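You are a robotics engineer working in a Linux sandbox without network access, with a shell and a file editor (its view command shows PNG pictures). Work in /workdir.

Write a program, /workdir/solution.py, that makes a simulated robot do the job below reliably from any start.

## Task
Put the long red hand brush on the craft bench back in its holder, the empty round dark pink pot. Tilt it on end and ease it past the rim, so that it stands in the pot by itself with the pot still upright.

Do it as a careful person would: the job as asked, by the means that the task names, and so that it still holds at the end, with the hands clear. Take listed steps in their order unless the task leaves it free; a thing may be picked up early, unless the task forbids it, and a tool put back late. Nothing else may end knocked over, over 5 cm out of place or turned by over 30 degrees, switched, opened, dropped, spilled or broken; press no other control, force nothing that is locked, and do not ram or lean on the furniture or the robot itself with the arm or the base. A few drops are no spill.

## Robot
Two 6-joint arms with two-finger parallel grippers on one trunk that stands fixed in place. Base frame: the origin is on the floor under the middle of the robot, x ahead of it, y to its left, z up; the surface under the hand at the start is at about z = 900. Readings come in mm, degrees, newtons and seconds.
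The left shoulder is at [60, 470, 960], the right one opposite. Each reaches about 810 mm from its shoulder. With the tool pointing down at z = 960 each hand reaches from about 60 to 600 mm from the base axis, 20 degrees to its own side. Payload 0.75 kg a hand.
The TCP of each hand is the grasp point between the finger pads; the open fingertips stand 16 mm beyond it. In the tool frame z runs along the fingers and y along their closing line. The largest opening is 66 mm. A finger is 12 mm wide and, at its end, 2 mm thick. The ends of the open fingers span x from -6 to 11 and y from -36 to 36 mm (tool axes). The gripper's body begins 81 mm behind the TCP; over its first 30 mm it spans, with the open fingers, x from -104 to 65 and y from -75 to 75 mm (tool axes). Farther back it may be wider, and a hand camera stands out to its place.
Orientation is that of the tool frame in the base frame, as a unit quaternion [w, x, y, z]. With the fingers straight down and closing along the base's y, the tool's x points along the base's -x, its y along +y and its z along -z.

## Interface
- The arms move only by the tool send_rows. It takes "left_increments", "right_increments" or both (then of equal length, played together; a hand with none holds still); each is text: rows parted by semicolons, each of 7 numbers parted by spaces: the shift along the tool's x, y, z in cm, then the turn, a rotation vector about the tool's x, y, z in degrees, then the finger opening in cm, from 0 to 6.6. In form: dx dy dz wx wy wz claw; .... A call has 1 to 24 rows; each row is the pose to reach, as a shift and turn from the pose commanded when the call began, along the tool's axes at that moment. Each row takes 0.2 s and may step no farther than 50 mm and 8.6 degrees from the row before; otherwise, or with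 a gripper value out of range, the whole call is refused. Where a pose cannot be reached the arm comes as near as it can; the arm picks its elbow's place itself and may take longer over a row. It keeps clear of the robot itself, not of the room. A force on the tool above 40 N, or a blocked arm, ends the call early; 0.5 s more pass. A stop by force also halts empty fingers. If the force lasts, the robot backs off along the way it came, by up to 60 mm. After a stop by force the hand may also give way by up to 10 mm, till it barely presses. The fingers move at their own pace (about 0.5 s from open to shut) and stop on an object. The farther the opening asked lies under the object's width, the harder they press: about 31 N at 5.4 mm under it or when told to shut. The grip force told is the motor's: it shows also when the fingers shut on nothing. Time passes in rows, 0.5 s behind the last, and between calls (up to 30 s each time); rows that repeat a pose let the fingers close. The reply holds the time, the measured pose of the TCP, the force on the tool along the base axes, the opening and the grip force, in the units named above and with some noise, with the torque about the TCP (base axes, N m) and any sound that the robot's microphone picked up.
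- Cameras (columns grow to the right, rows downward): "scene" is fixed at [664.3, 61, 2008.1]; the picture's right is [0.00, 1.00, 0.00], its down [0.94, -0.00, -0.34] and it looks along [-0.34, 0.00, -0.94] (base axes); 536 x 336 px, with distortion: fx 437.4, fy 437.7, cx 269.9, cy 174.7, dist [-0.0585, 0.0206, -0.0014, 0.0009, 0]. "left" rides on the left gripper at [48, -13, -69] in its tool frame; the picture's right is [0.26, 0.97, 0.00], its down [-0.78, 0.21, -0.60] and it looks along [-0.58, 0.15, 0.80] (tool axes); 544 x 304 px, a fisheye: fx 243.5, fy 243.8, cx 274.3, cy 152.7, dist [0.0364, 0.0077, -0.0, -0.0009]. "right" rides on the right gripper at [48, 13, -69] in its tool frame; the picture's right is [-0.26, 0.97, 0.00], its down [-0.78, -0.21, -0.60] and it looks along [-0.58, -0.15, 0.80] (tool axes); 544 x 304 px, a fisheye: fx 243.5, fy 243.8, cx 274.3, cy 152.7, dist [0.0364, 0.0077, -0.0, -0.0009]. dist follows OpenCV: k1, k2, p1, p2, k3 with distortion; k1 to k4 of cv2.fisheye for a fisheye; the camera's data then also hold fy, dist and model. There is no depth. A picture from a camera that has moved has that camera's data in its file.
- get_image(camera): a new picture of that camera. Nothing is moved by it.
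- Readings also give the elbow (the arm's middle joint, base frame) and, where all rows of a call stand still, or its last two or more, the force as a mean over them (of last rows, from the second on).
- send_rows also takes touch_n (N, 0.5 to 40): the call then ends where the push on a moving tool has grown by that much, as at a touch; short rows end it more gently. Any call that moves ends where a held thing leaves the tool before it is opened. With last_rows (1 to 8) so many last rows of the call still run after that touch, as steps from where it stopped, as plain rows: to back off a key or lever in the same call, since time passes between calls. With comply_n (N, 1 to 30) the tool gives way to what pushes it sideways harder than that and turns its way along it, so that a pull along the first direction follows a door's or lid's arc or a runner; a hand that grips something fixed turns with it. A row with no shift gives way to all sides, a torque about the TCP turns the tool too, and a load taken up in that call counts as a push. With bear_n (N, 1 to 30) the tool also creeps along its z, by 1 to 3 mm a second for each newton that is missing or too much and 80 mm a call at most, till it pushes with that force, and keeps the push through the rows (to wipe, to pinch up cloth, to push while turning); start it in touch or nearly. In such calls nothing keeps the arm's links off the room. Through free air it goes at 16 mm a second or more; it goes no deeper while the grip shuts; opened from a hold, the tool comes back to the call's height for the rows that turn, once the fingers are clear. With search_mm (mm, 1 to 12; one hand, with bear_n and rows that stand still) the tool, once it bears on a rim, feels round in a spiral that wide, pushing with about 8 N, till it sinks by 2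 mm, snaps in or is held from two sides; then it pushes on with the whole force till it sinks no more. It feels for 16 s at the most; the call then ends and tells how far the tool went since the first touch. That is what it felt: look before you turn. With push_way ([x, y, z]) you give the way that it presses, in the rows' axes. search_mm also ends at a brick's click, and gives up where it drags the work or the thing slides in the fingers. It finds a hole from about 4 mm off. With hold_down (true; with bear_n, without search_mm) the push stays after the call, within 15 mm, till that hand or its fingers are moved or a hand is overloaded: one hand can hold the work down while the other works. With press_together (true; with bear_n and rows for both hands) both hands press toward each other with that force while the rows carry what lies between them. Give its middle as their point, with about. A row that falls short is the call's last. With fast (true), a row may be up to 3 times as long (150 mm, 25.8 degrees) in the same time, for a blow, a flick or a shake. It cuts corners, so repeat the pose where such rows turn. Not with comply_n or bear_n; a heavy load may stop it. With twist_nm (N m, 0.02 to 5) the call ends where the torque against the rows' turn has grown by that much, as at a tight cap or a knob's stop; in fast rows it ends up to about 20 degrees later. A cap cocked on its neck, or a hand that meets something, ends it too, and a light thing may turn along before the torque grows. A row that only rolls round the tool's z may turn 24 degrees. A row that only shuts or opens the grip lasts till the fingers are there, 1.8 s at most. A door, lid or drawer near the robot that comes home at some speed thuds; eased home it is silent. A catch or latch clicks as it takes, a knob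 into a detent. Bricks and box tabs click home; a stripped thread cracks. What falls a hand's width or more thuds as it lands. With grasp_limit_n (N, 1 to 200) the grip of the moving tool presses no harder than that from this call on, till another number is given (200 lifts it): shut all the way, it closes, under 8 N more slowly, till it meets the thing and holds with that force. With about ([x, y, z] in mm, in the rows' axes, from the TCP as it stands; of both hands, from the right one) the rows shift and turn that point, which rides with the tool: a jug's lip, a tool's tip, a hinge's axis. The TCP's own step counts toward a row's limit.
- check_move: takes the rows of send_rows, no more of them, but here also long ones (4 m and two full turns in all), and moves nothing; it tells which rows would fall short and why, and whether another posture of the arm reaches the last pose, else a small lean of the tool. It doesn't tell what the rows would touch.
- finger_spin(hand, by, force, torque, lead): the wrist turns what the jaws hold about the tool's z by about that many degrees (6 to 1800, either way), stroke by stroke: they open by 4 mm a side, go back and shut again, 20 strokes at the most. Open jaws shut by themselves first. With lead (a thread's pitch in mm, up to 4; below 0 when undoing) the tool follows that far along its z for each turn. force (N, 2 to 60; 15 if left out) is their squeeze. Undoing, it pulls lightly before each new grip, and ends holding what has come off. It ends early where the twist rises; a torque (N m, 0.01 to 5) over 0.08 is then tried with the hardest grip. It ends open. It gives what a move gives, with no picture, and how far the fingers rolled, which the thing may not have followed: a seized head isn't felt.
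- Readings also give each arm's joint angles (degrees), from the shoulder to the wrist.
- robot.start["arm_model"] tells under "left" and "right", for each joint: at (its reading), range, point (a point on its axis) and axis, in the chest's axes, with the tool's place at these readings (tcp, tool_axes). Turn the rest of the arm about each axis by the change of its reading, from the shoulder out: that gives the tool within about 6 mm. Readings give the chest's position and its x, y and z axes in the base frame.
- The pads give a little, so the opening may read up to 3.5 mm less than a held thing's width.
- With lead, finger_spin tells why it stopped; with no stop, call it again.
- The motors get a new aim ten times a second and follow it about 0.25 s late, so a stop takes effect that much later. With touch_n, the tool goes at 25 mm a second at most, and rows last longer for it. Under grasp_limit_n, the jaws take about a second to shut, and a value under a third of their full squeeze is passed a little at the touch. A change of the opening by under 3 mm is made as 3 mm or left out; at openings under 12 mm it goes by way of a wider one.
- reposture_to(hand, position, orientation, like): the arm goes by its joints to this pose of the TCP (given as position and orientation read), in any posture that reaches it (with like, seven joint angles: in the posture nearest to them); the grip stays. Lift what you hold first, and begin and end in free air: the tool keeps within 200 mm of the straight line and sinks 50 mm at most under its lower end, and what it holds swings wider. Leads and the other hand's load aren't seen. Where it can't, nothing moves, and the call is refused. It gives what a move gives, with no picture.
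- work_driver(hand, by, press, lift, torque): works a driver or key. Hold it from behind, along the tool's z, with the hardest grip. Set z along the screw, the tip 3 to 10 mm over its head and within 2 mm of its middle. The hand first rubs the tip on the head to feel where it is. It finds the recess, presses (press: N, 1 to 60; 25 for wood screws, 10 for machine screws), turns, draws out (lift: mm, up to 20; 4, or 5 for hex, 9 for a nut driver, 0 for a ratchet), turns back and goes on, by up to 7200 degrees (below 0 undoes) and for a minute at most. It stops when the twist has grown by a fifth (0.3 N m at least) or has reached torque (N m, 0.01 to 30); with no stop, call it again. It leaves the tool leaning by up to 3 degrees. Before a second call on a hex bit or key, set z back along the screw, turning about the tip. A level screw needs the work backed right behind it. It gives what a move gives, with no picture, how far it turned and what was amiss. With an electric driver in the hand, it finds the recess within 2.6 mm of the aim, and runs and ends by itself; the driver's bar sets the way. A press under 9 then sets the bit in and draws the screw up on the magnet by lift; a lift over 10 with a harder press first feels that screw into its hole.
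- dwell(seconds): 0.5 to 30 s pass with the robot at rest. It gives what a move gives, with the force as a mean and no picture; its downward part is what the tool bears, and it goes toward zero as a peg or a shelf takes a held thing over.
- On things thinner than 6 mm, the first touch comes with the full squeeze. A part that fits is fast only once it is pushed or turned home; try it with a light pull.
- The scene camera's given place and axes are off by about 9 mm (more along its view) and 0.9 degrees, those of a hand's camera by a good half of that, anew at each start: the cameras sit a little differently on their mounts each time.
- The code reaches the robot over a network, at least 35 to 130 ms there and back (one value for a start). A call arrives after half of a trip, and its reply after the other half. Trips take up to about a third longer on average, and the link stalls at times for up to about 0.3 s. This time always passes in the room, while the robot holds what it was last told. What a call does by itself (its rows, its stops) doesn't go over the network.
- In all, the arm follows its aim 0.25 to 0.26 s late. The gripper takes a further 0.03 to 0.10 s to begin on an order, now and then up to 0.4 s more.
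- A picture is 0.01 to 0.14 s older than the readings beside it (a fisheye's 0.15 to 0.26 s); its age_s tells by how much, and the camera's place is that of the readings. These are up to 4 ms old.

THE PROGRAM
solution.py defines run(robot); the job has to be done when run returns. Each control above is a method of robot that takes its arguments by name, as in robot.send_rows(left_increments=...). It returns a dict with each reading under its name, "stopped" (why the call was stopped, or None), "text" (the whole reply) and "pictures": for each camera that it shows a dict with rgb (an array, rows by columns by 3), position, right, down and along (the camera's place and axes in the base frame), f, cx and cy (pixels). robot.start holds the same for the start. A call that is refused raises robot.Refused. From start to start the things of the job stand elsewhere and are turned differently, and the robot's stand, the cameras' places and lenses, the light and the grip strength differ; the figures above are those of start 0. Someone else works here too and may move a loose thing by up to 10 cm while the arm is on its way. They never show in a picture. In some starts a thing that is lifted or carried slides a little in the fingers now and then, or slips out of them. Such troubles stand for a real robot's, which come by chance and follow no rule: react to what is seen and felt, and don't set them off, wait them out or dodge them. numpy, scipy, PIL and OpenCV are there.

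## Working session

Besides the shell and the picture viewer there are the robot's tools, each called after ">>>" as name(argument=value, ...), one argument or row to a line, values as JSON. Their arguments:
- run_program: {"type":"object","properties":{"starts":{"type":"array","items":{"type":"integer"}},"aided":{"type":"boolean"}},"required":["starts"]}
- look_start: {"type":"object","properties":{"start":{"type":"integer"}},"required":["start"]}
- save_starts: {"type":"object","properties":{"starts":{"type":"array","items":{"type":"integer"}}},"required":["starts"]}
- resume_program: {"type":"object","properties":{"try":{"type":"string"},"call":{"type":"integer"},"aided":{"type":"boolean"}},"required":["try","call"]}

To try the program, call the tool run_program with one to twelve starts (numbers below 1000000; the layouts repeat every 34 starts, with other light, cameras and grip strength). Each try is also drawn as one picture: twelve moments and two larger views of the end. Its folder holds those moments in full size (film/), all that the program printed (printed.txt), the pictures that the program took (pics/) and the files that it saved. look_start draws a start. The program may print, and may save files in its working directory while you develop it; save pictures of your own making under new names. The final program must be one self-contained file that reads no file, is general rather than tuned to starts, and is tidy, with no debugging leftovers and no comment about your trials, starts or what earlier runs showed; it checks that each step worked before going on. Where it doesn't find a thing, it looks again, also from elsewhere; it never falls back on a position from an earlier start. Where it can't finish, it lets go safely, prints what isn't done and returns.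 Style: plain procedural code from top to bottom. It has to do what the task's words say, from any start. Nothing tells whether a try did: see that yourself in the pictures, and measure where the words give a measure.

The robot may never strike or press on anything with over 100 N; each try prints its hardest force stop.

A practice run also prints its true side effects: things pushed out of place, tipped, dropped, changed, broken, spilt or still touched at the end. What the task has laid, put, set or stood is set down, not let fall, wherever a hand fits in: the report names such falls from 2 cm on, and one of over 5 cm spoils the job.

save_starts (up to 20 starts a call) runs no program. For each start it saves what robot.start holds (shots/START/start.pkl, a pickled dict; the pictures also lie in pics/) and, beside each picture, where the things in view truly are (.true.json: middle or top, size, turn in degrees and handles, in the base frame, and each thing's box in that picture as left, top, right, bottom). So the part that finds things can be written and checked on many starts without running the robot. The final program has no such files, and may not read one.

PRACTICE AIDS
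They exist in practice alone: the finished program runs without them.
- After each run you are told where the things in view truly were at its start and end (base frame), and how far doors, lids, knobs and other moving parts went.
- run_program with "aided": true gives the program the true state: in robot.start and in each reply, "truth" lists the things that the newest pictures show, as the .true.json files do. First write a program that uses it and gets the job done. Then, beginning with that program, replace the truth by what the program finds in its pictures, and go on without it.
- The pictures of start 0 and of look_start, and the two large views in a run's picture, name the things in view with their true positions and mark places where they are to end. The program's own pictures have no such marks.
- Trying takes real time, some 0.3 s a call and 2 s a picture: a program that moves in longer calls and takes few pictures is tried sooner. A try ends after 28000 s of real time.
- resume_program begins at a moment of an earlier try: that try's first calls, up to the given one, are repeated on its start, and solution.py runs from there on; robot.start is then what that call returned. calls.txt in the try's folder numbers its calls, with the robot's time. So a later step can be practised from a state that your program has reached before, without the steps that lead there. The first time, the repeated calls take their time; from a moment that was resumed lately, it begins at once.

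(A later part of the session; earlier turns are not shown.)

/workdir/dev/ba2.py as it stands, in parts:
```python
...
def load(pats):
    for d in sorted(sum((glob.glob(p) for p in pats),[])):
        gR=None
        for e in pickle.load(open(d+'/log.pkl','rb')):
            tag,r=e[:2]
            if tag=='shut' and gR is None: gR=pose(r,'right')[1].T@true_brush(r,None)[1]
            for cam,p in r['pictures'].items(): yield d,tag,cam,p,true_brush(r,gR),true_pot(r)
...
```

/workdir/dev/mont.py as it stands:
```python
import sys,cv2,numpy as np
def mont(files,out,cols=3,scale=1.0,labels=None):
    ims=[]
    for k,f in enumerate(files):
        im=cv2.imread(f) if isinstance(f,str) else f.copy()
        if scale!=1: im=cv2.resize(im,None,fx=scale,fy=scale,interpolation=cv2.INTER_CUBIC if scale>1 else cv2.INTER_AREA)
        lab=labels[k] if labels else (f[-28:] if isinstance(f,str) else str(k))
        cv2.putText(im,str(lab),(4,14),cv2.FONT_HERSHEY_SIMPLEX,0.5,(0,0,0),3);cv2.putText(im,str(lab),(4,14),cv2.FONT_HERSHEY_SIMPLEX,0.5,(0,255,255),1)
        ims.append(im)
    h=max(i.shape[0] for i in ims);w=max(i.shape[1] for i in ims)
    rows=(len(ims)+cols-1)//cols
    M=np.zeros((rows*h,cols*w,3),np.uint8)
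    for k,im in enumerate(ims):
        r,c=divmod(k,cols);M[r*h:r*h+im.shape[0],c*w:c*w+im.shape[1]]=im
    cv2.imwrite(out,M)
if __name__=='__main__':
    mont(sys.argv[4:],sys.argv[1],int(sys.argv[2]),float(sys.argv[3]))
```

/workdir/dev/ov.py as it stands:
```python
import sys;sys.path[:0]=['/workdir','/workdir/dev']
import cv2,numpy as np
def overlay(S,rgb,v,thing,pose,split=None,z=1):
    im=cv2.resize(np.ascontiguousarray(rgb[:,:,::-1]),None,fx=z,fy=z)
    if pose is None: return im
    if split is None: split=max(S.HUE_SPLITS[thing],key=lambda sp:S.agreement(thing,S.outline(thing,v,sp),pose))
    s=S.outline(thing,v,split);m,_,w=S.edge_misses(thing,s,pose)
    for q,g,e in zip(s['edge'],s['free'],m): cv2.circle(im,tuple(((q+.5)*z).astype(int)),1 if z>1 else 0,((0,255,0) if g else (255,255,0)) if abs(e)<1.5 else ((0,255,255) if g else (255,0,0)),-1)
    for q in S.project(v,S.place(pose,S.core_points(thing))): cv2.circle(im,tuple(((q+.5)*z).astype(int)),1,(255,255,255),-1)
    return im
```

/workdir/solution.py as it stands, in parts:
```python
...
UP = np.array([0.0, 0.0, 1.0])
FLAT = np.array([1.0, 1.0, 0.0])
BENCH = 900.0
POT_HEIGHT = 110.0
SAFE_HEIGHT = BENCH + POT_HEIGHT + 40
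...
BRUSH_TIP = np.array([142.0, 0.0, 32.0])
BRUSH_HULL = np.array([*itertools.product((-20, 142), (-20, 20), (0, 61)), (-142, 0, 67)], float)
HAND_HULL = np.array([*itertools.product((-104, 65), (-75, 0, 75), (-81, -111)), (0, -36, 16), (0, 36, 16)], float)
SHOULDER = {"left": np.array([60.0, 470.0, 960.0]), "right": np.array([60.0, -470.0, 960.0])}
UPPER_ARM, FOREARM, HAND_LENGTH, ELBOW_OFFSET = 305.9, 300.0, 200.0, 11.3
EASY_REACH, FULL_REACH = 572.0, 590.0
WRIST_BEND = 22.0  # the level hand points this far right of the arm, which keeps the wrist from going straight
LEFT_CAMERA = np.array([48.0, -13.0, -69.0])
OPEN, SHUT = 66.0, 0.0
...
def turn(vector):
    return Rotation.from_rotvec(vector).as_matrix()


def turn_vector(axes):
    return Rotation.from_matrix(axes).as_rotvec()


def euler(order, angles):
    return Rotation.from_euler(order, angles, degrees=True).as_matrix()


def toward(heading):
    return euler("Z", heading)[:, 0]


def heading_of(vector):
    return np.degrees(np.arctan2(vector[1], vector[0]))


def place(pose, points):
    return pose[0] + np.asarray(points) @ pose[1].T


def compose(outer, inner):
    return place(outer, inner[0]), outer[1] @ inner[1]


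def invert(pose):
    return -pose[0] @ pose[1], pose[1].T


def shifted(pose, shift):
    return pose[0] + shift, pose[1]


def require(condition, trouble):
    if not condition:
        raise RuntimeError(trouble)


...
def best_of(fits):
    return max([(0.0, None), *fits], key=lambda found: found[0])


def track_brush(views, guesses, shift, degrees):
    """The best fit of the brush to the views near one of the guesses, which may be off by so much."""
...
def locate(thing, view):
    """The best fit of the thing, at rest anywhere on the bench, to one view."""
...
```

View /workdir/dev/m1.png

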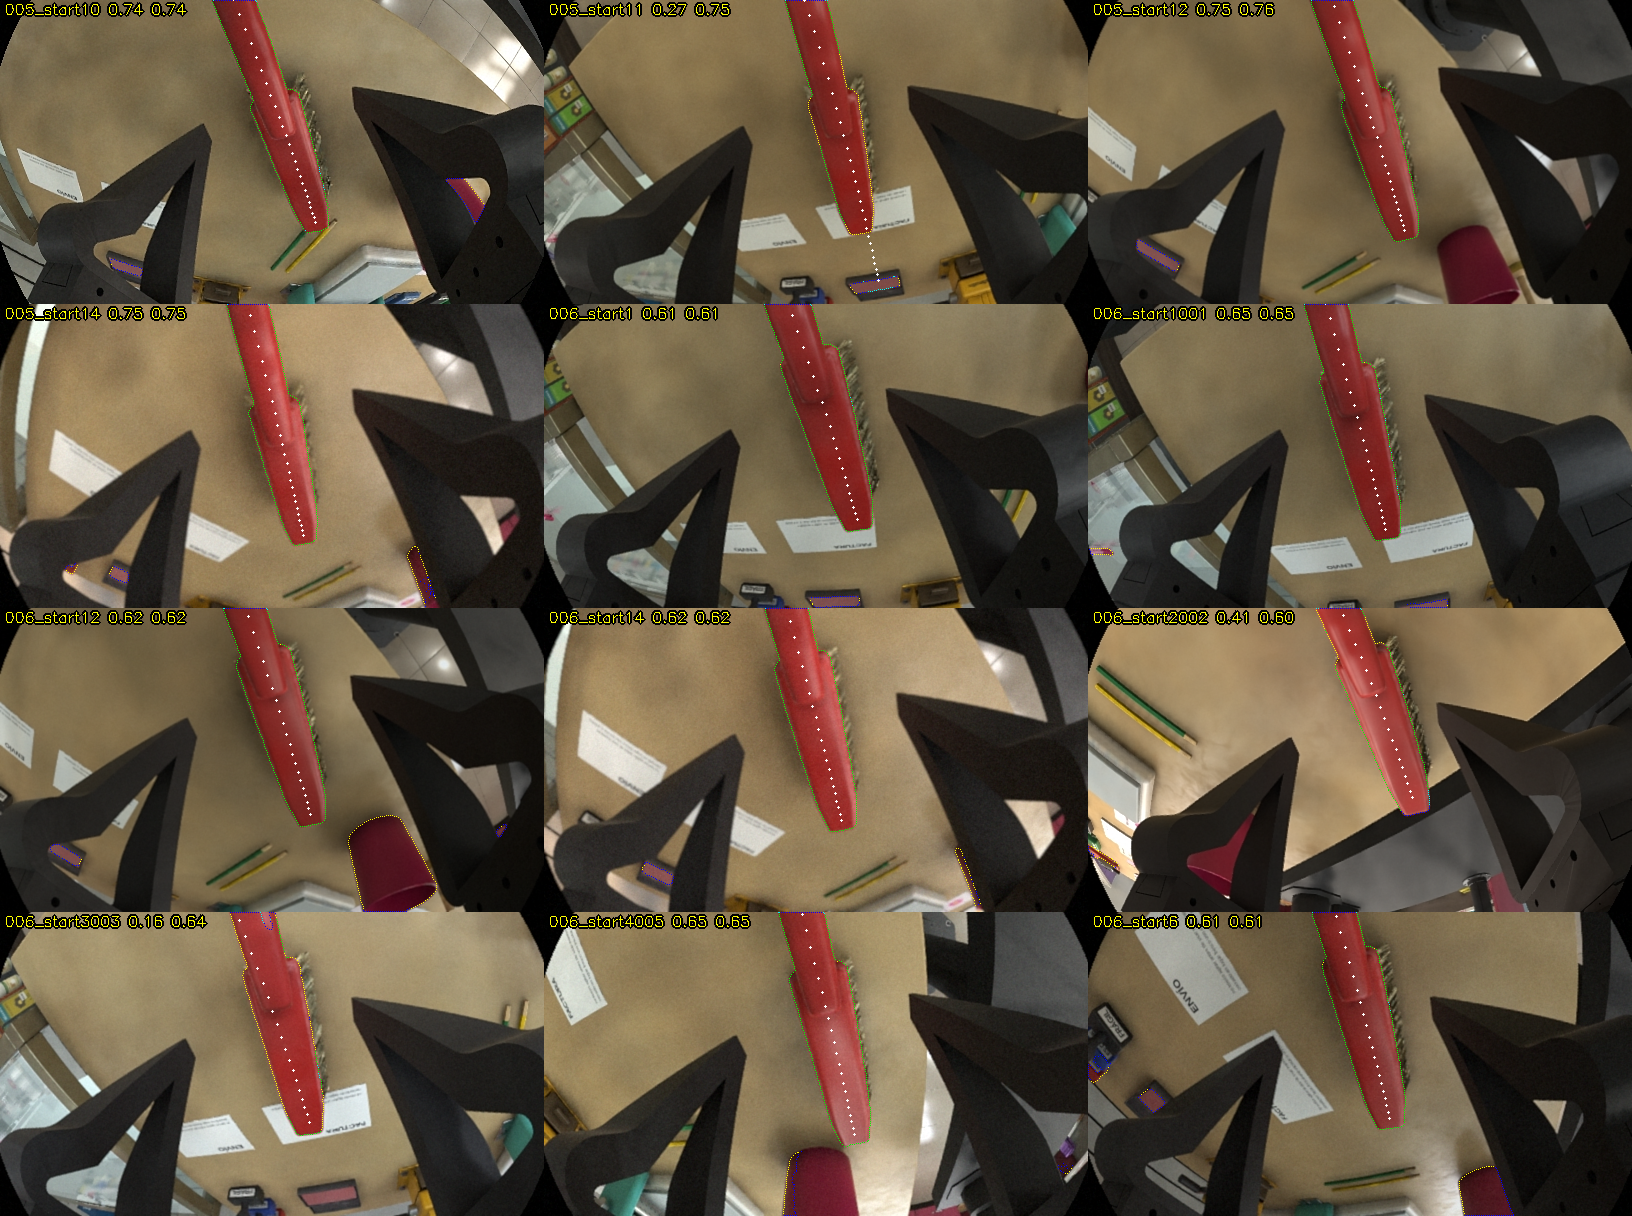

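```bash
cd /workdir; cat >> solution.py <<'EOF'


# ---------------------------------------------------------------- arms

def wrist_of(hand, pose):
    return pose[0] - HAND_LENGTH * pose[1][:, 2] - SHOULDER[hand]


def stretch(hand, pose):
    return np.linalg.norm(wrist_of(hand, pose))


def forearm_axes(wrist):
    span = np.linalg.norm(wrist)
    bend = np.arccos(np.clip((FOREARM ** 2 + span ** 2 - UPPER_ARM ** 2) / (2 * FOREARM * span), -1, 1))
    return euler("ZY", [heading_of(wrist), np.degrees(np.arccos(wrist[2] / span) + bend)])


def wrist_angles(hand, pose):
    return Rotation.from_matrix(forearm_axes(wrist_of(hand, pose)).T @ pose[1]).as_euler("ZYZ", degrees=True)


def within_reach(hand, pose, limit=FULL_REACH):
    """The pose, drawn level toward the shoulder as far as the arm's length demands."""
    wrist = wrist_of(hand, pose)
    excess = np.hypot(*wrist[:2]) - np.sqrt(max(limit ** 2 - wrist[2] ** 2, 0))
    return shifted(pose, -max(excess, 0) * toward(heading_of(wrist)))


def tool_pose(state, hand="right"):
    reply = state["reply"]
    return np.array(reply[hand + "_position"]), Rotation.from_quat(np.roll(reply[hand + "_orientation"], -1)).as_matrix()


def lowest(state, hand, pose):
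    """Height of the lowest point of the hand and of what it holds."""
    hull = HAND_HULL
    if hand == "right" and state["held"] is not None:
        hull = np.vstack([hull, place(state["held"], BRUSH_HULL)])
    return place(pose, hull)[:, 2].min()


def follow(state, hand, waypoints, step=25.0):
    """Move the hand through the poses. A stop or a lost brush is raised as trouble."""
    poses = [state["aim"][hand]]
    for goal in waypoints:
        start = poses[-1]
        shift, swing = goal[0] - start[0], turn_vector(goal[1] @ start[1].T)
        count = 1 + int(max(np.linalg.norm(shift) / step, np.degrees(np.linalg.norm(swing)) / (step / 4)))
        poses += [(start[0] + shift * k / count, turn(swing * k / count) @ start[1]) for k in range(1, count + 1)]
    opening = state["opening"] if hand == "right" else OPEN
    for first in range(1, len(poses), 24):
        part = poses[first:first + 24]
        steps = [compose(invert(state["aim"][hand]), pose) for pose in part]
        rows = [[*shift / 10, *np.degrees(turn_vector(axes)), opening / 10] for shift, axes in steps]
        text = "; ".join(" ".join(f"{value:.3f}" for value in row) for row in rows)
        reply = state["reply"] = state["robot"].send_rows(**{hand + "_increments": text})
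        state["aim"][hand] = tool_pose(state, hand) if reply["stopped"] else part[-1]
        if state["held"] is not None and reply["right_finger_gap"] < 10:
            state["held"] = None
            raise RuntimeError("the brush slipped out of the fingers")
        require(not reply["stopped"], f"the {hand} arm was stopped: {reply['stopped']}")


def travel(state, hand, goal):
    """Go to a far pose the way the wrist joints allow, never lower than both ends or the safe height."""
    ends = state["aim"][hand], within_reach(hand, goal)
    first, last = (np.r_[wrist_of(hand, end), wrist_angles(hand, end)] for end in ends)
    floor = min(SAFE_HEIGHT, *(lowest(state, hand, end) for end in ends))
    count = 2 + int(np.linalg.norm((last - first) / [20, 20, 20, 5, 5, 5]))
    waypoints = []
    for between in np.linspace(first, last, count)[1:]:
        axes = forearm_axes(between[:3]) @ euler("ZYZ", between[3:])
        pose = SHOULDER[hand] + between[:3] + HAND_LENGTH * axes[:, 2], axes
        waypoints.append(within_reach(hand, shifted(pose, max(floor - lowest(state, hand, pose), 0) * UP)))
    follow(state, hand, waypoints)


def steer(state, goal):
    """Ease the right hand to a near pose, adding to its aim what the soft joints leave undone."""
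    for _ in range(4):
        at, aim = tool_pose(state), state["aim"]["right"]
        shift, swing = goal[0] - at[0], goal[1] @ at[1].T
        if np.linalg.norm(shift) < 1.5 and np.degrees(np.linalg.norm(turn_vector(swing))) < 0.8:
            break
        follow(state, "right", [within_reach("right", (aim[0] + shift, swing @ aim[1]), FULL_REACH + 8)], step=8.0)
    require(np.linalg.norm(goal[0] - tool_pose(state)[0]) < 12, "the right hand did not get to its place")


def set_fingers(state, opening):
    state["opening"] = opening
    follow(state, "right", [state["aim"]["right"]] * 3)


def rise(state):
    """Lift the right hand, with what it holds, above everything on the bench."""
    aim = state["aim"]["right"]
    missing = SAFE_HEIGHT - lowest(state, "right", aim)
    if missing > 0:
        follow(state, "right", [within_reach("right", shifted(aim, missing * k / 4 * UP)) for k in (1, 2, 3, 4)], 14.0)


def let_go(state):
    """Open the fingers in two stages and draw them back along their length."""
    state["held"] = None
    for opening in (min(state["reply"]["right_finger_gap"] + 10, OPEN), OPEN):
        set_fingers(state, opening)
    aim = state["aim"]["right"]
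    follow(state, "right", [within_reach("right", shifted(aim, -far * aim[1][:, 2])) for far in (40, 110)], 10.0)


def lookout(hand, swing, heading):
    return SHOULDER[hand] + 250 * toward(swing) + 230 * UP, euler("ZY", [heading, 180])


# ---------------------------------------------------------------- finding things

def look(state, camera):
    return make_view(state["robot"].get_image(camera=camera)["pictures"][camera])


def search(state, thing):
    """Find the thing on the bench, moving the right arm aside and using the hand cameras if need be."""
    found = []
    for pose in (None, lookout("right", -25, 40), lookout("right", 55, 40), lookout("right", 15, -10)):
        if pose is not None:
            travel(state, "right", pose)
        for camera in ("scene", "right"):
            found.append(locate(thing, look(state, camera)))
            if found[-1][0] > (0.6 if thing == "pot" else 0.75):
                return found[-1][1]
    score, pose = best_of(found)
    require(score > 0.5, f"the {thing} was not found on the bench")
    return pose


def look_closely(state, brush):
    view = look(state, "right")
    score, brush = best_of([locate("brush", view), track_brush([view], [brush], 6, 3)])
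    require(score > 0.4, "the brush is not under the hand")
    return brush


def watch_pose(pot, side):
    """Pose of the left hand whose camera looks at the pot from this side, a little from above."""
    axes = euler("ZY", [side + 172, 146])
    return pot * FLAT + 300 * toward(side) + (BENCH + 270) * UP - axes @ LEFT_CAMERA, axes


def watch(state, pot):
    """Look at the pot from two sides. Gives its place and the views, each set right by the pot in it."""
    hand_heading = heading_of(pot - SHOULDER["right"]) - WRIST_BEND
    poses = [watch_pose(pot, hand_heading + side) for side in (75, 128)]
    views, places = [], []
    for pose in sorted(poses, key=lambda pose: np.linalg.norm(pose[0] - state["aim"]["left"][0])):
        travel(state, "left", pose)
        view = look(state, "left")
        score, seen = locate("pot", view)
        require(score > 0.45, "the pot is not seen standing in its place")
        places.append(seen[0])
        views.append({**view, "pose": compose(invert((seen[0], turn(np.cross(UP, seen[1][:, 2])))), view["pose"])})
    seen_at = np.mean(places, 0) * FLAT + BENCH * UP
    if np.linalg.norm(seen_at - pot) > 15:
        pot = seen_at
    return pot, [{**view, "pose": shifted(view["pose"], pot)} for view in views]


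# ---------------------------------------------------------------- picking up

def grip_pose(brush, grip):
    point, axes = grip
    return place(brush, point), euler("Z", heading_of(brush[1][:, 0])) @ axes


def can_grip(pose, pot, reach):
    hull = place(pose, HAND_HULL)
    beside_pot = np.linalg.norm((hull - pot) * FLAT, axis=1) < 110
    return (stretch("right", pose) < reach and np.all(np.abs(wrist_angles("right", pose)) < [165, 120, 172])
            and np.all(hull[beside_pot, 2] > BENCH + POT_HEIGHT + 10))


def choose_grip(brush, pot):
    """A grip within reach, and whether it suits the pot. Any other grip serves to fetch the brush nearer."""
    on_side = abs(brush[1][2, 2]) < 0.7
    point = np.array([-34, 0, 59]) + 4 * brush[1][2] if on_side else np.array([0, 0, 49 + 3 * brush[1][2, 2]])
    for swing, pitch in sorted(itertools.product((0, 4, -4, 9, -9), (0, 3, -3, 7)), key=np.linalg.norm):
        grip = point, euler("ZY", [swing, 180 + pitch])
        if can_grip(grip_pose(brush, grip), pot, EASY_REACH):
            return grip, True
    offsets = (0, -40, -80) if on_side else (0, 30, -40, 60, -80, 90, 120, -115)
    choices = itertools.product(offsets, range(-30, 31, 5), (0, 8, -8), (0, 180))
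    for offset, pitch, roll, swing in sorted(choices, key=lambda choice: np.abs(choice) @ [0.2, 1, 2, 0.01]):
        grip = point + [offset, 0, 7 * (offset < 0 and not on_side)], euler("ZYX", [swing, 180 + pitch, roll])
        if pitch <= 20 and can_grip(grip_pose(brush, grip), pot, EASY_REACH):
            return grip, False
    raise RuntimeError("the brush lies out of reach")


def pick_up(state, brush, pot):
    """Close in on the brush under the hand camera and grip it. Tells whether the grip suits the pot."""
    grip, suits = choose_grip(brush, pot)
    for _ in range(2):
        travel(state, "right", shifted(grip_pose(brush, grip), 125 * UP))
        brush, planned = look_closely(state, brush), grip
        grip, suits = choose_grip(brush, pot)
        if np.degrees(np.linalg.norm(turn_vector(planned[1].T @ grip[1]))) < 10:
            break
    for height in (50, 40):
        travel(state, "right", shifted(grip_pose(brush, grip), height * UP)) if height == 50 else steer(state, within_reach("right", shifted(grip_pose(brush, grip), height * UP)))
        before, brush = brush, look_closely(state, brush)
        require(np.linalg.norm(place(brush, grip[0]) - place(before, grip[0])) < 25, "the brush was moved")
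    for height in (20, 0):
        steer(state, shifted(grip_pose(brush, grip), height * UP))
    set_fingers(state, SHUT)
    require(12 < state["reply"]["right_finger_gap"] < 45, "the fingers did not close on the brush")
    state["held"], state["rest"] = compose(invert(tool_pose(state)), brush), brush
    return suits


def check_hold(state):
    """See by the hand's own camera how the brush now sits in the fingers."""
    at = tool_pose(state)
    guesses = [compose((at[0], at[1] @ euler("Y", pivot)), state["held"]) for pivot in (0, -15, 15, -30)]
    score, brush = track_brush([look(state, "right")], guesses, 4, 6)
    if score > 0.3:
        state["held"] = compose(invert(at), brush)


def set_down(state, pot):
    """Lay the held brush on the bench as it lay before, but beside the pot and well within reach."""
    spot = np.array([pot[0] + 20, SHOULDER["right"][1] + 170, state["rest"][0][2]])
    swing = heading_of(spot - SHOULDER["right"]) - heading_of(state["rest"][0] - SHOULDER["right"])
    goal = compose((spot, euler("Z", swing) @ state["rest"][1]), invert(state["held"]))
    travel(state, "right", shifted(goal, (lowest(state, "right", state["aim"]["right"]) - BENCH) * UP))
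    for height in (15, 2):
        steer(state, shifted(goal, height * UP))
    let_go(state)


def take_brush(state, pot):
    """Get the brush into the grip that suits the pot, fetching it nearer first if that grip is out of reach."""
    for _ in range(3):
        suits = pick_up(state, search(state, "brush"), pot)
        steer(state, within_reach("right", shifted(tool_pose(state), 25 * UP)))
        if suits:
            return
        set_down(state, pot)
        rise(state)
    raise RuntimeError("the brush cannot be gripped so that it fits the pot")


# ---------------------------------------------------------------- standing it in the pot

def on_end(held, foot, height):
    """Hand pose that holds the brush head down, its tip this high over the foot, and the brush's lean.

    The brush leans toward the shoulder no more than the arm's reach demands.
    """
    arm = heading_of(foot - SHOULDER["right"])
    upright = Rotation.align_vectors([-UP, toward(arm - WRIST_BEND)], [held[1][:, 0], UP], [1000, 1])[0].as_matrix()
    half_depth = max(POT_HEIGHT - height, 0) / 2
    for lean in np.arange(0, 30, 0.5):
        axes = turn(np.radians(lean) * np.cross(toward(arm), UP)) @ upright
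        pose = foot + (height + half_depth) * UP - axes @ place(held, BRUSH_TIP - [half_depth, 0, 0]), axes
        if stretch("right", pose) < EASY_REACH + 4:
            break
    return pose, lean


def turn_on_end(state, pot):
    """Turn the brush head down short of the pot, then bring it over the pot."""
    rise(state)
    short_of_pot = pot - 130 * toward(heading_of(pot - SHOULDER["right"]))
    travel(state, "right", on_end(state["held"], short_of_pot, SAFE_HEIGHT - BENCH)[0])
    check_hold(state)
    require(on_end(state["held"], pot, 0)[1] < 12, "the brush cannot be held upright at the pot")
    rise(state)
    travel(state, "right", on_end(state["held"], pot, SAFE_HEIGHT - BENCH)[0])


def measure(state, pot):
    """Measure the held brush against the pot. Gives the pot's place and the brush's pose."""
    pot, views = watch(state, pot)
    at = tool_pose(state)
    expected = compose(at, state["held"])
    score, brush = track_brush(views, [expected], 8, 3)
    if score < 0.5:
        guesses = [shifted(expected, np.array(shift)) for shift in itertools.product((-20, 20), repeat=3)]
        score, brush = best_of([(score, brush), track_brush(views, guesses, 20, 10)])
    require(score > 0.3, "the brush is not seen over the pot")
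    state["held"] = compose(invert(at), brush)
    return pot, brush


def lower_in(state, pot):
    """Lower the brush to the pot's bottom in stages, going on from each only when it is seen to be centred."""
    pot, brush = measure(state, pot)
    for height in (135, 120, 85, 35, 5):
        for _ in range(4):
            goal = on_end(state["held"], pot, height)[0]
            for between in np.arange(place(brush, BRUSH_TIP)[2] - BENCH - 20, height + 10, -20):
                steer(state, on_end(state["held"], pot, between)[0])
            steer(state, goal)
            pot, brush = measure(state, pot)
            wanted = compose(on_end(state["held"], pot, height)[0], state["held"])
            miss = place(brush, BRUSH_TIP) - place(wanted, BRUSH_TIP)
            if np.hypot(*miss[:2]) < 5 and abs(miss[2]) < 6:
                break
        else:
            raise RuntimeError("the brush could not be lined up with the pot")
    return pot, brush


def stands_in_pot(state, pot, brush):
    """Whether the brush, last seen in this pose, now stands on the bottom of the upright pot."""
    pot, views = watch(state, pot)
    tip = place(brush, BRUSH_TIP)
    leans = [turn(0.2 * toward(heading)) for heading in range(0, 360, 90)]
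    guesses = [compose((pot + 5 * UP, lean), shifted(brush, -tip)) for lean in (np.eye(3), *leans)]
    score, brush = track_brush(views, guesses, 12, 10)
    return score > 0.2 and np.linalg.norm(place(brush, BRUSH_TIP) - pot) < 50


def run(robot):
    state = {"robot": robot, "reply": robot.start, "opening": OPEN, "held": None, "rest": None}
    state["aim"] = {hand: tool_pose(state, hand) for hand in SHOULDER}
    pot = None
    for _ in range(5):
        try:
            travel(state, "left", lookout("left", 0, 0))
            if state["held"] is not None:
                rise(state)
                set_down(state, pot)
            set_fingers(state, OPEN)
            rise(state)
            pot = search(state, "pot")[0] * FLAT + BENCH * UP
            take_brush(state, pot)
            turn_on_end(state, pot)
            pot, brush = lower_in(state, pot)
            let_go(state)
            require(stands_in_pot(state, pot, brush), "the brush is not seen standing in the pot")
            travel(state, "left", lookout("left", 0, 0))
            print("Done: the brush stands in the pot.")
            return
        except (RuntimeError, robot.Refused) as trouble:
            print("Trouble:", trouble)
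    print("Not done: the brush does not stand in the pot.")
EOF
cp solution.py dev/main.py
cat > dev/dbg.py <<'EOF'

# ---- debug wrapper (dev only)
import pickle as _pk, builtins as _b, time as _t, traceback as _tb
_run=run;_LOG=[];_T={'t':0}
def _tr(*a): _b.print('%6.1f'%_T['t'],*a,file=open('trace.txt','a'))
def print(*a): _b.print(*a);_tr('PRINT',*a)
def _f(x):
    if isinstance(x,tuple) and len(x)==2 and getattr(x[1],'shape',None)==(3,3): return '%s%s'%(np.round(x[0]).astype(int).tolist(),np.round(Rotation.from_matrix(x[1]).as_euler('ZYX',degrees=True)).astype(int).tolist())
    if isinstance(x,tuple): return ' '.join(map(_f,x))
    if isinstance(x,np.ndarray): return str(x.round(1).tolist())
    if isinstance(x,float): return '%.2f'%x
    if isinstance(x,(dict,list)): return ''
    return str(x)
def _wrap(n):
    g=globals()[n]
    def w(*a,**k):
        if n not in('locate','track_brush','choose_grip'): _tr('>',n);_LOG.append(('enter',n))
        r=g(*a,**k);_tr('<',n,a[0] if isinstance(a[0],str) else '',_f(r))
        if n=='locate':_LOG.append((n,a[0],[(a[1]['id'],a[1]['pose'])],r))
        if n=='track_brush':_LOG.append((n,'brush',[(v['id'],v['pose']) for v in a[0]],r,a[1:]))
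        if n=='measure':_LOG.append((n,r))
        return r
    globals()[n]=w
for _n in 'locate track_brush choose_grip search pick_up check_hold set_down turn_on_end measure let_go stands_in_pot'.split():
    if _n in globals(): _wrap(_n)
_mv=make_view
def make_view(p): return {**_mv(p),'id':p.get('id')}
class _R:
    def __init__(s,r): s.r=r;s.start=r.start;s.Refused=r.Refused;s.n=0;s.calls=0
    def get_image(s,camera):
        r=s.r.get_image(camera=camera);r['pictures'][camera]['id']=s.n;_LOG.append(('pic',camera,s.n,r));_tr('pic',s.n,camera);s.n+=1;s.calls+=1;return r
    def __getattr__(s,name):
        def call(**k):
            if 'HOOK' in globals(): k=HOOK(s,k)
            r=getattr(s.r,name)(**k);s.last=r;s.calls+=1;_T['t']=r['time'];_LOG.append(('move',k,r));h='left' if 'left_increments' in k else 'right'
            _tr('  m%d'%s.calls,h[0],r[h+'_position'],np.delete(r[h+'_joint angles'],2).round().astype(int).tolist(),'F%.0f'%np.linalg.norm(r[h+'_wrist_force']),r[h+'_finger_gap'],r['stopped'] or '')
            if r['stopped'] or 'short' in r['text'] or 'sound' in r['text']: _tr('TEXT',r['text'][:400].replace('\n',' | '))
            return r
        return call
def run(robot):
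    try: _run(_R(robot))
    except Exception: _tr(_tb.format_exc());raise
    finally: _pk.dump(_LOG,open('log.pkl','wb'))
EOF
cat dev/main.py dev/dbg.py > solution.py; python -c "import solution, scipy; print(scipy.__version__)"
```

```text
1.16.1
```

>>> run_program(
  starts=[0,4,17],
  aided=true,
)

```text
start 0: the program ran to its end; ended at 93 s after 53 calls; force stops 0; side effects: none; picture: runs/007_start0/film.png
truly, at the start (base frame, mm): hand brush middle [442.0, -303.0, 939.0], turned 58.0 degrees; pen pot middle [450.0, 50.0, 955.0], turned 180.0 degrees; paint dauber middle [430.0, 250.0, 955.0], turned 180.0 degrees
truly, at the end (base frame, mm): hand brush middle [442.0, -303.0, 939.0], turned 58.0 degrees; pen pot middle [450.0, 50.0, 955.0], turned 180.0 degrees; invoice card middle [650.0, -310.0, 900.0], turned -90.0 degrees; parcel label middle [650.0, -480.0, 900.0], turned -90.0 degrees; blunt green pencil middle [642.0, -68.0, 903.0], turned -90.0 degrees; stamp drawer middle [531.0, -350.0, 696.0], slid to 0.0 (shut 0.0, open 396.0); blunt yellow pencil middle [642.0, -38.0, 903.0], turned -90.0 degrees; paint dauber middle [430.0, 250.0, 955.0], turned 180.0 degrees; fragile stamp middle [820.0, -490.0, 938.0], turned -90.0 degrees
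truly, parts that move: stamp drawer slides from 0 (shut) to 396 (open) mm: 0 at the start, 0 to 0 on the way, 0 at the end
Trouble: the brush was moved
Trouble: the brush lies out of reach
Trouble: the brush was moved
Trouble: the brush was moved
Trouble: the brush was moved
Not done: the brush does not stand in the pot.

start 4: the program ran to its end; ended at 41 s after 31 calls; force stops 0; side effects: none; picture: runs/007_start4/film.png
truly, at the start (base frame, mm): hand brush middle [625.0, -137.0, 939.0], turned -172.0 degrees; pen pot middle [450.0, 50.0, 955.0], turned -180.0 degrees; paint dauber middle [430.0, 250.0, 955.0], turned 180.0 degrees
truly, at the end (base frame, mm): hand brush middle [625.0, -137.0, 939.0], turned -172.0 degrees; pen pot middle [450.0, 50.0, 955.0], turned -180.0 degrees; blunt green pencil middle [643.0, -68.0, 903.0], turned -90.0 degrees; invoice card middle [650.0, -310.0, 900.0], turned -90.0 degrees; blunt yellow pencil middle [643.0, -38.0, 903.0], turned -90.0 degrees; paint dauber middle [430.0, 250.0, 955.0], turned 180.0 degrees; parcel label middle [650.0, -480.0, 900.0], turned -90.0 degrees; stamp drawer middle [531.0, -350.0, 696.0], slid to 0.0 (shut 0.0, open 396.0); embossing mill bed middle [710.0, 130.0, 935.0], slid to 0.0 (shut 0.0, open 220.0); shavings tray middle [871.0, -140.0, 923.0], slid to 0.0 (shut 0.0, open 70.0); embossing mill crank middle [857.0, -4.0, 995.0], turned to 0.0 degrees (shut 0.0, open 720.0)
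truly, parts that move: stamp drawer slides from 0 (shut) to 396 (open) mm: 0 at the start, 0 to 0 on the way, 0 at the end; embossing mill bed slides from 0 (shut) to 220 (open) mm: 0 at the start, 0 to 0 on the way, 0 at the end; shavings tray slides from 0 (shut) to 70 (open) mm: 0 at the start, 0 to 0 on the way, 0 at the end; embossing mill crank turns from 0 (shut) to 720 (open) degrees: 0 at the start, 0 to 0 on the way, 0 at the end
Trouble: the brush is not under the hand
Trouble: the brush lies out of reach
Trouble: the brush lies out of reach
Trouble: the brush is not under the hand
Trouble: the brush is not under the hand
Not done: the brush does not stand in the pot.

start 17: the program ran to its end; ended at 148 s after 95 calls; force stops 0; side effects: none; picture: runs/007_start17/film.png
truly, at the start (base frame, mm): hand brush middle [448.0, -192.0, 939.0], turned 62.0 degrees; pen pot middle [500.0, 150.0, 955.0], turned 180.0 degrees; paint dauber middle [480.0, 350.0, 955.0], turned 180.0 degrees
truly, at the end (base frame, mm): hand brush middle [493.0, 144.0, 1046.0], turned -153.0 degrees; pen pot middle [500.0, 150.0, 955.0], turned 180.0 degrees; paint dauber middle [480.0, 350.0, 955.0], turned 180.0 degrees; blunt yellow pencil middle [693.0, 62.0, 903.0], turned -90.0 degrees; blunt green pencil middle [693.0, 32.0, 903.0], turned -90.0 degrees; embossing mill bed middle [760.0, 230.0, 935.0], slid to 0.0 (shut 0.0, open 220.0); invoice card middle [700.0, -210.0, 900.0], turned -90.0 degrees
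truly, parts that move: stamp drawer slides from 0 (shut) to 396 (open) mm: 0 at the start, 0 to 0 on the way, 0 at the end; embossing mill bed slides from 0 (shut) to 220 (open) mm: 0 at the start, 0 to 0 on the way, 0 at the end; embossing mill crank turns from 0 (shut) to 720 (open) degrees: 0 at the start, 0 to 0 on the way, 0 at the end
Done: the brush stands in the pot.
```

```bash
cd /workdir; head -24 runs/007_start0/trace.txt; echo; head -24 runs/007_start4/trace.txt; cat > dev/show.py <<'EOF'
import sys,pickle;sys.path[:0]=['/workdir/dev']
from ov import *
from mont import mont
import main as S
ims=[];labs=[]
for arg in sys.argv[1:]:
    d,ids=arg.split(':');L=pickle.load(open(f'/workdir/runs/{d}/log.pkl','rb'));P={e[2]:e[3]['pictures'][e[1]] for e in L if e[0]=='pic'}
    for i in ids.split(','):
        th='pot' if i[-1]=='p' else 'brush';i=int(i.rstrip('p'));best=(0,None,None)
        for e in L:
            if e[0] in('locate','track_brush') and e[1]==th:
                for j,vp in e[2]:
                    if j==i and e[3][0]>best[0]: best=(*e[3],vp)
        v=S.make_view(P[i]);v['pose']=best[2] or v['pose']
        ims.append(overlay(S,P[i]['rgb'],v,th,best[1]));labs.append('%s:%d %.2f'%(d,i,best[0]))
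mont(ims,'/workdir/dev/m1.png',min(3,len(ims)),labels=labs)
EOF
python dev/show.py 007_start0:2,3,4 007_start4:2,3,4
```

```text
   0.8   m1 l [305.9, 470.1, 1190.7] [0, -16, 81, 0, 115, 0] F12 66.0 
   2.0   m2 r [290.1, -202.4, 1197.3] [49, 6, 55, 0, 120, 49] F5 66.0 
   2.0 > search
   2.0 pic 0 scene
   2.0 < locate pot 0.79 [444, 28, 901][0, 0, 2]
   2.0 < search  [444, 28, 901][0, 0, 2]
   2.0 > search
   2.0 pic 1 scene
   2.0 < locate brush 0.94 [443, -335, 906][59, 2, 0]
   2.0 < search  [443, -335, 906][59, 2, 0]
   2.0 > pick_up
   2.0 < choose_grip  [0, 0, 52][180, 0, 180] True
   8.3   m5 r [442.4, -333.6, 1087.2] [19, 9, 73, 0, 97, -40] F8 66.0 
   8.3 pic 2 right
   8.3 < locate brush 0.72 [442, -294, 905][58, -1, 1]
   8.3 < track_brush  0.50 [434, -309, 906][58, -3, -1]
   8.3 < choose_grip  [0, 0, 52][180, 0, 180] True
  11.9   m7 r [443.1, -294.5, 1011.4] [24, 12, 84, 0, 84, -34] F8 66.0 
  11.9 pic 3 right
  11.9 < locate brush 0.71 [468, 181, 929][72, -2, 90]
  11.9 < track_brush  0.58 [436, -295, 900][56, -1, 2]
  11.9 PRINT Trouble: the brush was moved
  14.4   m9 l [307.5, 470.2, 1191.5] [0, -16, 81, 0, 115, 0] F5 66.0 
  15.7   m10 r [442.6, -294.1, 1008.9] [24, 12, 84, 0, 83, -34] F3 66.0 

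   0.8   m1 l [306.4, 469.9, 1189.6] [0, -16, 82, 0, 115, 0] F12 66.0 
   1.9   m2 r [252.8, -142.4, 1197.0] [60, 14, 44, 0, 123, 59] F10 66.0 
   1.9 > search
   1.9 pic 0 scene
   1.9 < locate pot 0.73 [438, 42, 900][0, 0, 1]
   1.9 < search  [438, 42, 900][0, 0, 1]
   1.9 > search
   1.9 pic 1 scene
   1.9 < locate brush 0.93 [620, -151, 901][-172, 0, 0]
   1.9 < search  [620, -151, 901][-172, 0, 0]
   1.9 > pick_up
   1.9 < choose_grip  [120, 0, 52][180, 0, 180] False
   9.7   m5 r [355.6, -177.5, 1137.5] [45, 18, 50, 0, 116, -54] F13 66.0 
  14.5   m6 r [465.7, -189.4, 1080.3] [34, 33, 38, 0, 110, -153] F26 66.0 
  14.5 pic 2 right
  14.5 < locate brush 0.39 [380, 136, 976][115, -1, 180]
  14.5 < track_brush  0.02 [621, -148, 902][-173, 0, 0]
  14.5 PRINT Trouble: the brush is not under the hand
  16.8   m8 l [308.4, 470.0, 1190.5] [0, -16, 81, 0, 115, 0] F4 66.0 
  17.9   m9 r [466.9, -188.8, 1080.1] [34, 33, 38, 0, 110, -153] F22 66.0 
  17.9 > search
  17.9 pic 3 scene
  17.9 < locate pot 0.73 [438, 42, 900][0, -1, 1]
  17.9 < search  [438, 42, 900][0, -1, 1]
```

View /workdir/dev/m1.png

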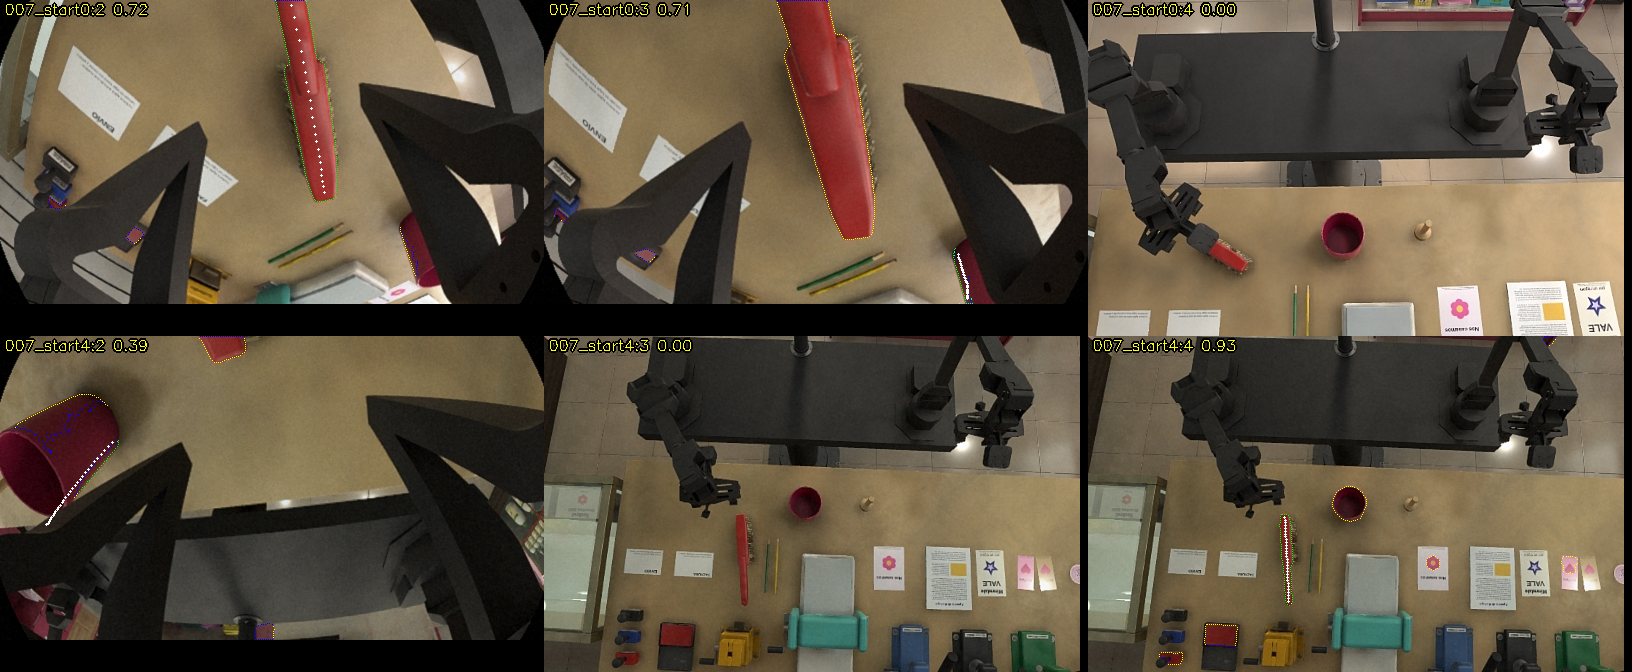

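```bash
cd /workdir; cat > dev/acc.py <<'EOF'
import sys,glob,pickle;sys.path.insert(0,'/workdir/dev')
from main import *
np.set_printoptions(suppress=True,linewidth=200)
def true_brush(r,B):
    b=[t for t in r['truth'] if t['name']=='hand brush'][0];c=np.array(b['centre']);hv=np.array(b['handles'][0])-c
    for _ in range(3):
        v=B@[-84.6,0,24];B=turn(np.cross(v,hv)/np.linalg.norm(v)/np.linalg.norm(hv))@B
    return c-B@[0,0,39],B
if __name__=='__main__':
  for d in sorted(sum((glob.glob('/workdir/runs/'+p) for p in sys.argv[1:]),[])):
    print(d);sc=0
    for e in pickle.load(open(d+'/log.pkl','rb')):
        if e[0]=='move' and any(t['name']=='hand brush' for t in e[2]['truth']): r=e[2]
        if e[0]=='enter': sc=0;ps=[]
        if e[0]=='track_brush': sc=max(sc,e[3][0])
        if e[0]=='locate' and e[1]=='pot': ps.append(round(float(e[3][0]),2))
        if e[0]=='measure':
            pot,b=e[1];T=true_brush(r,b[1]);P=np.array([t for t in r['truth'] if t['name']=='pen pot'][0]['centre'])-55*UP
            F=euler('Z',heading_of(pot-SHOULDER['right'])-22).T
            tt=place(T,BRUSH_TIP)-P
            print('  true',(F@tt).round(1),'lean',np.degrees(F@-T[1][:,0])[:2].round(1),'err',(F@(place(b,BRUSH_TIP)-pot-tt)).round(1),np.degrees(F@(T[1][:,0]-b[1][:,0]))[:2].round(1),'sc %.2f'%sc,ps,'poterr',(pot-P)[:2].round())
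EOF
python dev/acc.py 007_start17; sed -n '/pick_up/,/measure/p' runs/007_start17/trace.txt | head -70; tail -12 runs/007_start17/trace.txt; python dev/show.py 007_start17:5,6,7,8,9,12,13,14,15,16,17,18
```

```text
/workdir/runs/007_start17
  true [-15.2  13.2 130.7] lean [-6.2 -2.8] err [ 0.6 -1.7  4.5] [-0.6  1.3] sc 0.53 [0.88, 0.88] poterr [-11.   4.]
  true [ -0.2   0.8 126.5] lean [-7.4 -4.2] err [ 1.6 -0.7  4.5] [-0.4  0.9] sc 0.57 [0.92, 0.89] poterr [-11.   4.]
  true [ -1.4   1.7 112.7] lean [-6.  -3.2] err [1.9 0.3 3.1] [-0.7  0.7] sc 0.63 [0.79, 0.78] poterr [-11.   4.]
  true [-0.4 -0.9 81.7] lean [-3.3 -1.8] err [ 3.  -0.4  4.1] [-0.9  0.4] sc 0.66 [0.65, 0.71] poterr [-11.   4.]
  true [-1.6  2.  29. ] lean [ 0.3 -1.2] err [ 2.3 -0.5  1.2] [-0.8  0.3] sc 0.54 [0.67, 0.68] poterr [-11.   4.]
  true [-3.3  1.3  3.9] lean [ 0.7 -0.7] err [ 1.6 -3.6  0.6] [-0.3  1.4] sc 0.46 [0.68, 0.69] poterr [-11.   4.]
   2.1 > pick_up
   2.1 < choose_grip  [0, 0, 52][180, 0, 180] True
   8.7   m5 r [436.7, -191.2, 1078.4] [36, 24, 52, 0, 104, -26] F24 66.0 
   8.7 pic 2 right
   8.7 < locate brush 0.61 [449, -211, 902][60, 3, 1]
   8.7 < track_brush  0.59 [450, -210, 903][60, 3, 1]
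   8.7 < choose_grip  [0, 0, 52][180, 0, 180] True
  13.4   m7 r [452.7, -205.5, 995.7] [34, 24, 68, 0, 88, -27] F21 66.0 
  13.4 pic 3 right
  13.4 < locate brush 0.59 [449, -208, 900][60, 3, 1]
  13.4 < track_brush  0.59 [449, -208, 900][60, 3, 2]
  16.1   m9 r [452.6, -207.6, 988.8] [34, 24, 71, 0, 86, -27] F24 66.0 
  16.9   m10 r [452.5, -207.7, 991.1] [34, 23, 71, 0, 86, -26] F21 66.0 
  17.8   m11 r [452.0, -206.1, 992.5] [34, 23, 71, 0, 86, -26] F24 66.0 
  17.8 pic 4 right
  17.8 < locate brush 0.61 [448, -207, 903][61, 3, 1]
  17.8 < track_brush  0.62 [448, -207, 903][61, 3, 2]
  21.1   m13 r [448.4, -204.9, 977.9] [34, 23, 74, 0, 83, -26] F22 66.0 
  22.0   m14 r [448.0, -204.9, 979.3] [34, 23, 74, 0, 83, -26] F15 66.0 
  22.8   m15 r [449.0, -205.6, 979.7] [34, 23, 74, 0, 83, -26] F14 66.0 
  23.7   m16 r [450.5, -205.8, 977.8] [34, 23, 74, 0, 83, -26] F16 66.0 
  24.9   m17 r [454.6, -202.8, 958.4] [34, 24, 75, 0, 80, -26] F8 66.0 
  25.9   m18 r [450.4, -204.1, 951.3] [34, 24, 76, 0, 79, -26] F2 66.0 
  26.7   m19 r [449.5, -205.0, 951.3] [34, 24, 76, 0, 80, -26] F2 66.0 
  27.6   m20 r [449.6, -205.7, 951.3] [34, 24, 76, 0, 80, -26] F2 66.0 
  29.0   m21 r [449.7, -206.0, 951.2] [34, 24, 76, 0, 80, -26] F1 34.2 
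  29.0 < pick_up  True
  30.4   m22 r [447.8, -207.1, 965.6] [34, 24, 74, 0, 84, -26] F13 34.2 
  31.5   m23 r [450.7, -206.5, 970.4] [34, 24, 73, 0, 84, -26] F11 34.2 
  32.4   m24 r [450.4, -206.4, 976.2] [34, 24, 73, 0, 84, -26] F11 34.2 
  32.4 > turn_on_end
  34.6   m25 r [450.2, -207.3, 1100.1] [34, 24, 48, 0, 106, -26] F32 34.2 
  40.1   m26 r [471.0, -51.8, 1176.7] [60, 16, 76, -72, 49, -76] F22 34.2 
  41.9   m27 r [403.6, 37.0, 1188.8] [66, 16, 81, -94, 33, -83] F10 34.2 
  41.9 > check_hold
  41.9 pic 5 right
  41.9 < track_brush  0.43 [445, 62, 1186][-95, 90, 62]
  41.9 < check_hold  None
  44.3   m29 r [402.1, 38.2, 1186.0] [66, 16, 81, -94, 33, -83] F12 34.2 
  46.3   m30 r [460.7, 122.8, 1183.7] [64, 40, 48, -98, 31, -80] F29 34.2 
  46.3 < turn_on_end  None
  46.3 > measure
 134.7 > stands_in_pot
 135.5   m90 l [419.3, 364.8, 1140.6] [-1, -3, 85, 33, 91, -77] F8 66.0 
 135.5 pic 18 left
 135.5 < locate pot 0.64 [501, 144, 920][0, -1, -3]
 141.2   m92 l [302.0, 268.8, 1121.8] [46, -24, 105, -10, 74, 14] F14 66.0 
 142.8   m93 l [278.3, 225.3, 1134.7] [59, -24, 105, -19, 71, 34] F4 66.0 
 142.8 pic 19 left
 142.8 < locate pot 0.68 [481, 144, 900][0, 1, -1]
 142.8 < track_brush  0.58 [515, 168, 1046][71, 89, -140]
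 142.8 < stands_in_pot  True
 148.3   m95 l [307.2, 469.8, 1189.8] [0, -16, 82, 0, 114, 0] F14 66.0 
 148.3 PRINT Done: the brush stands in the pot.
```

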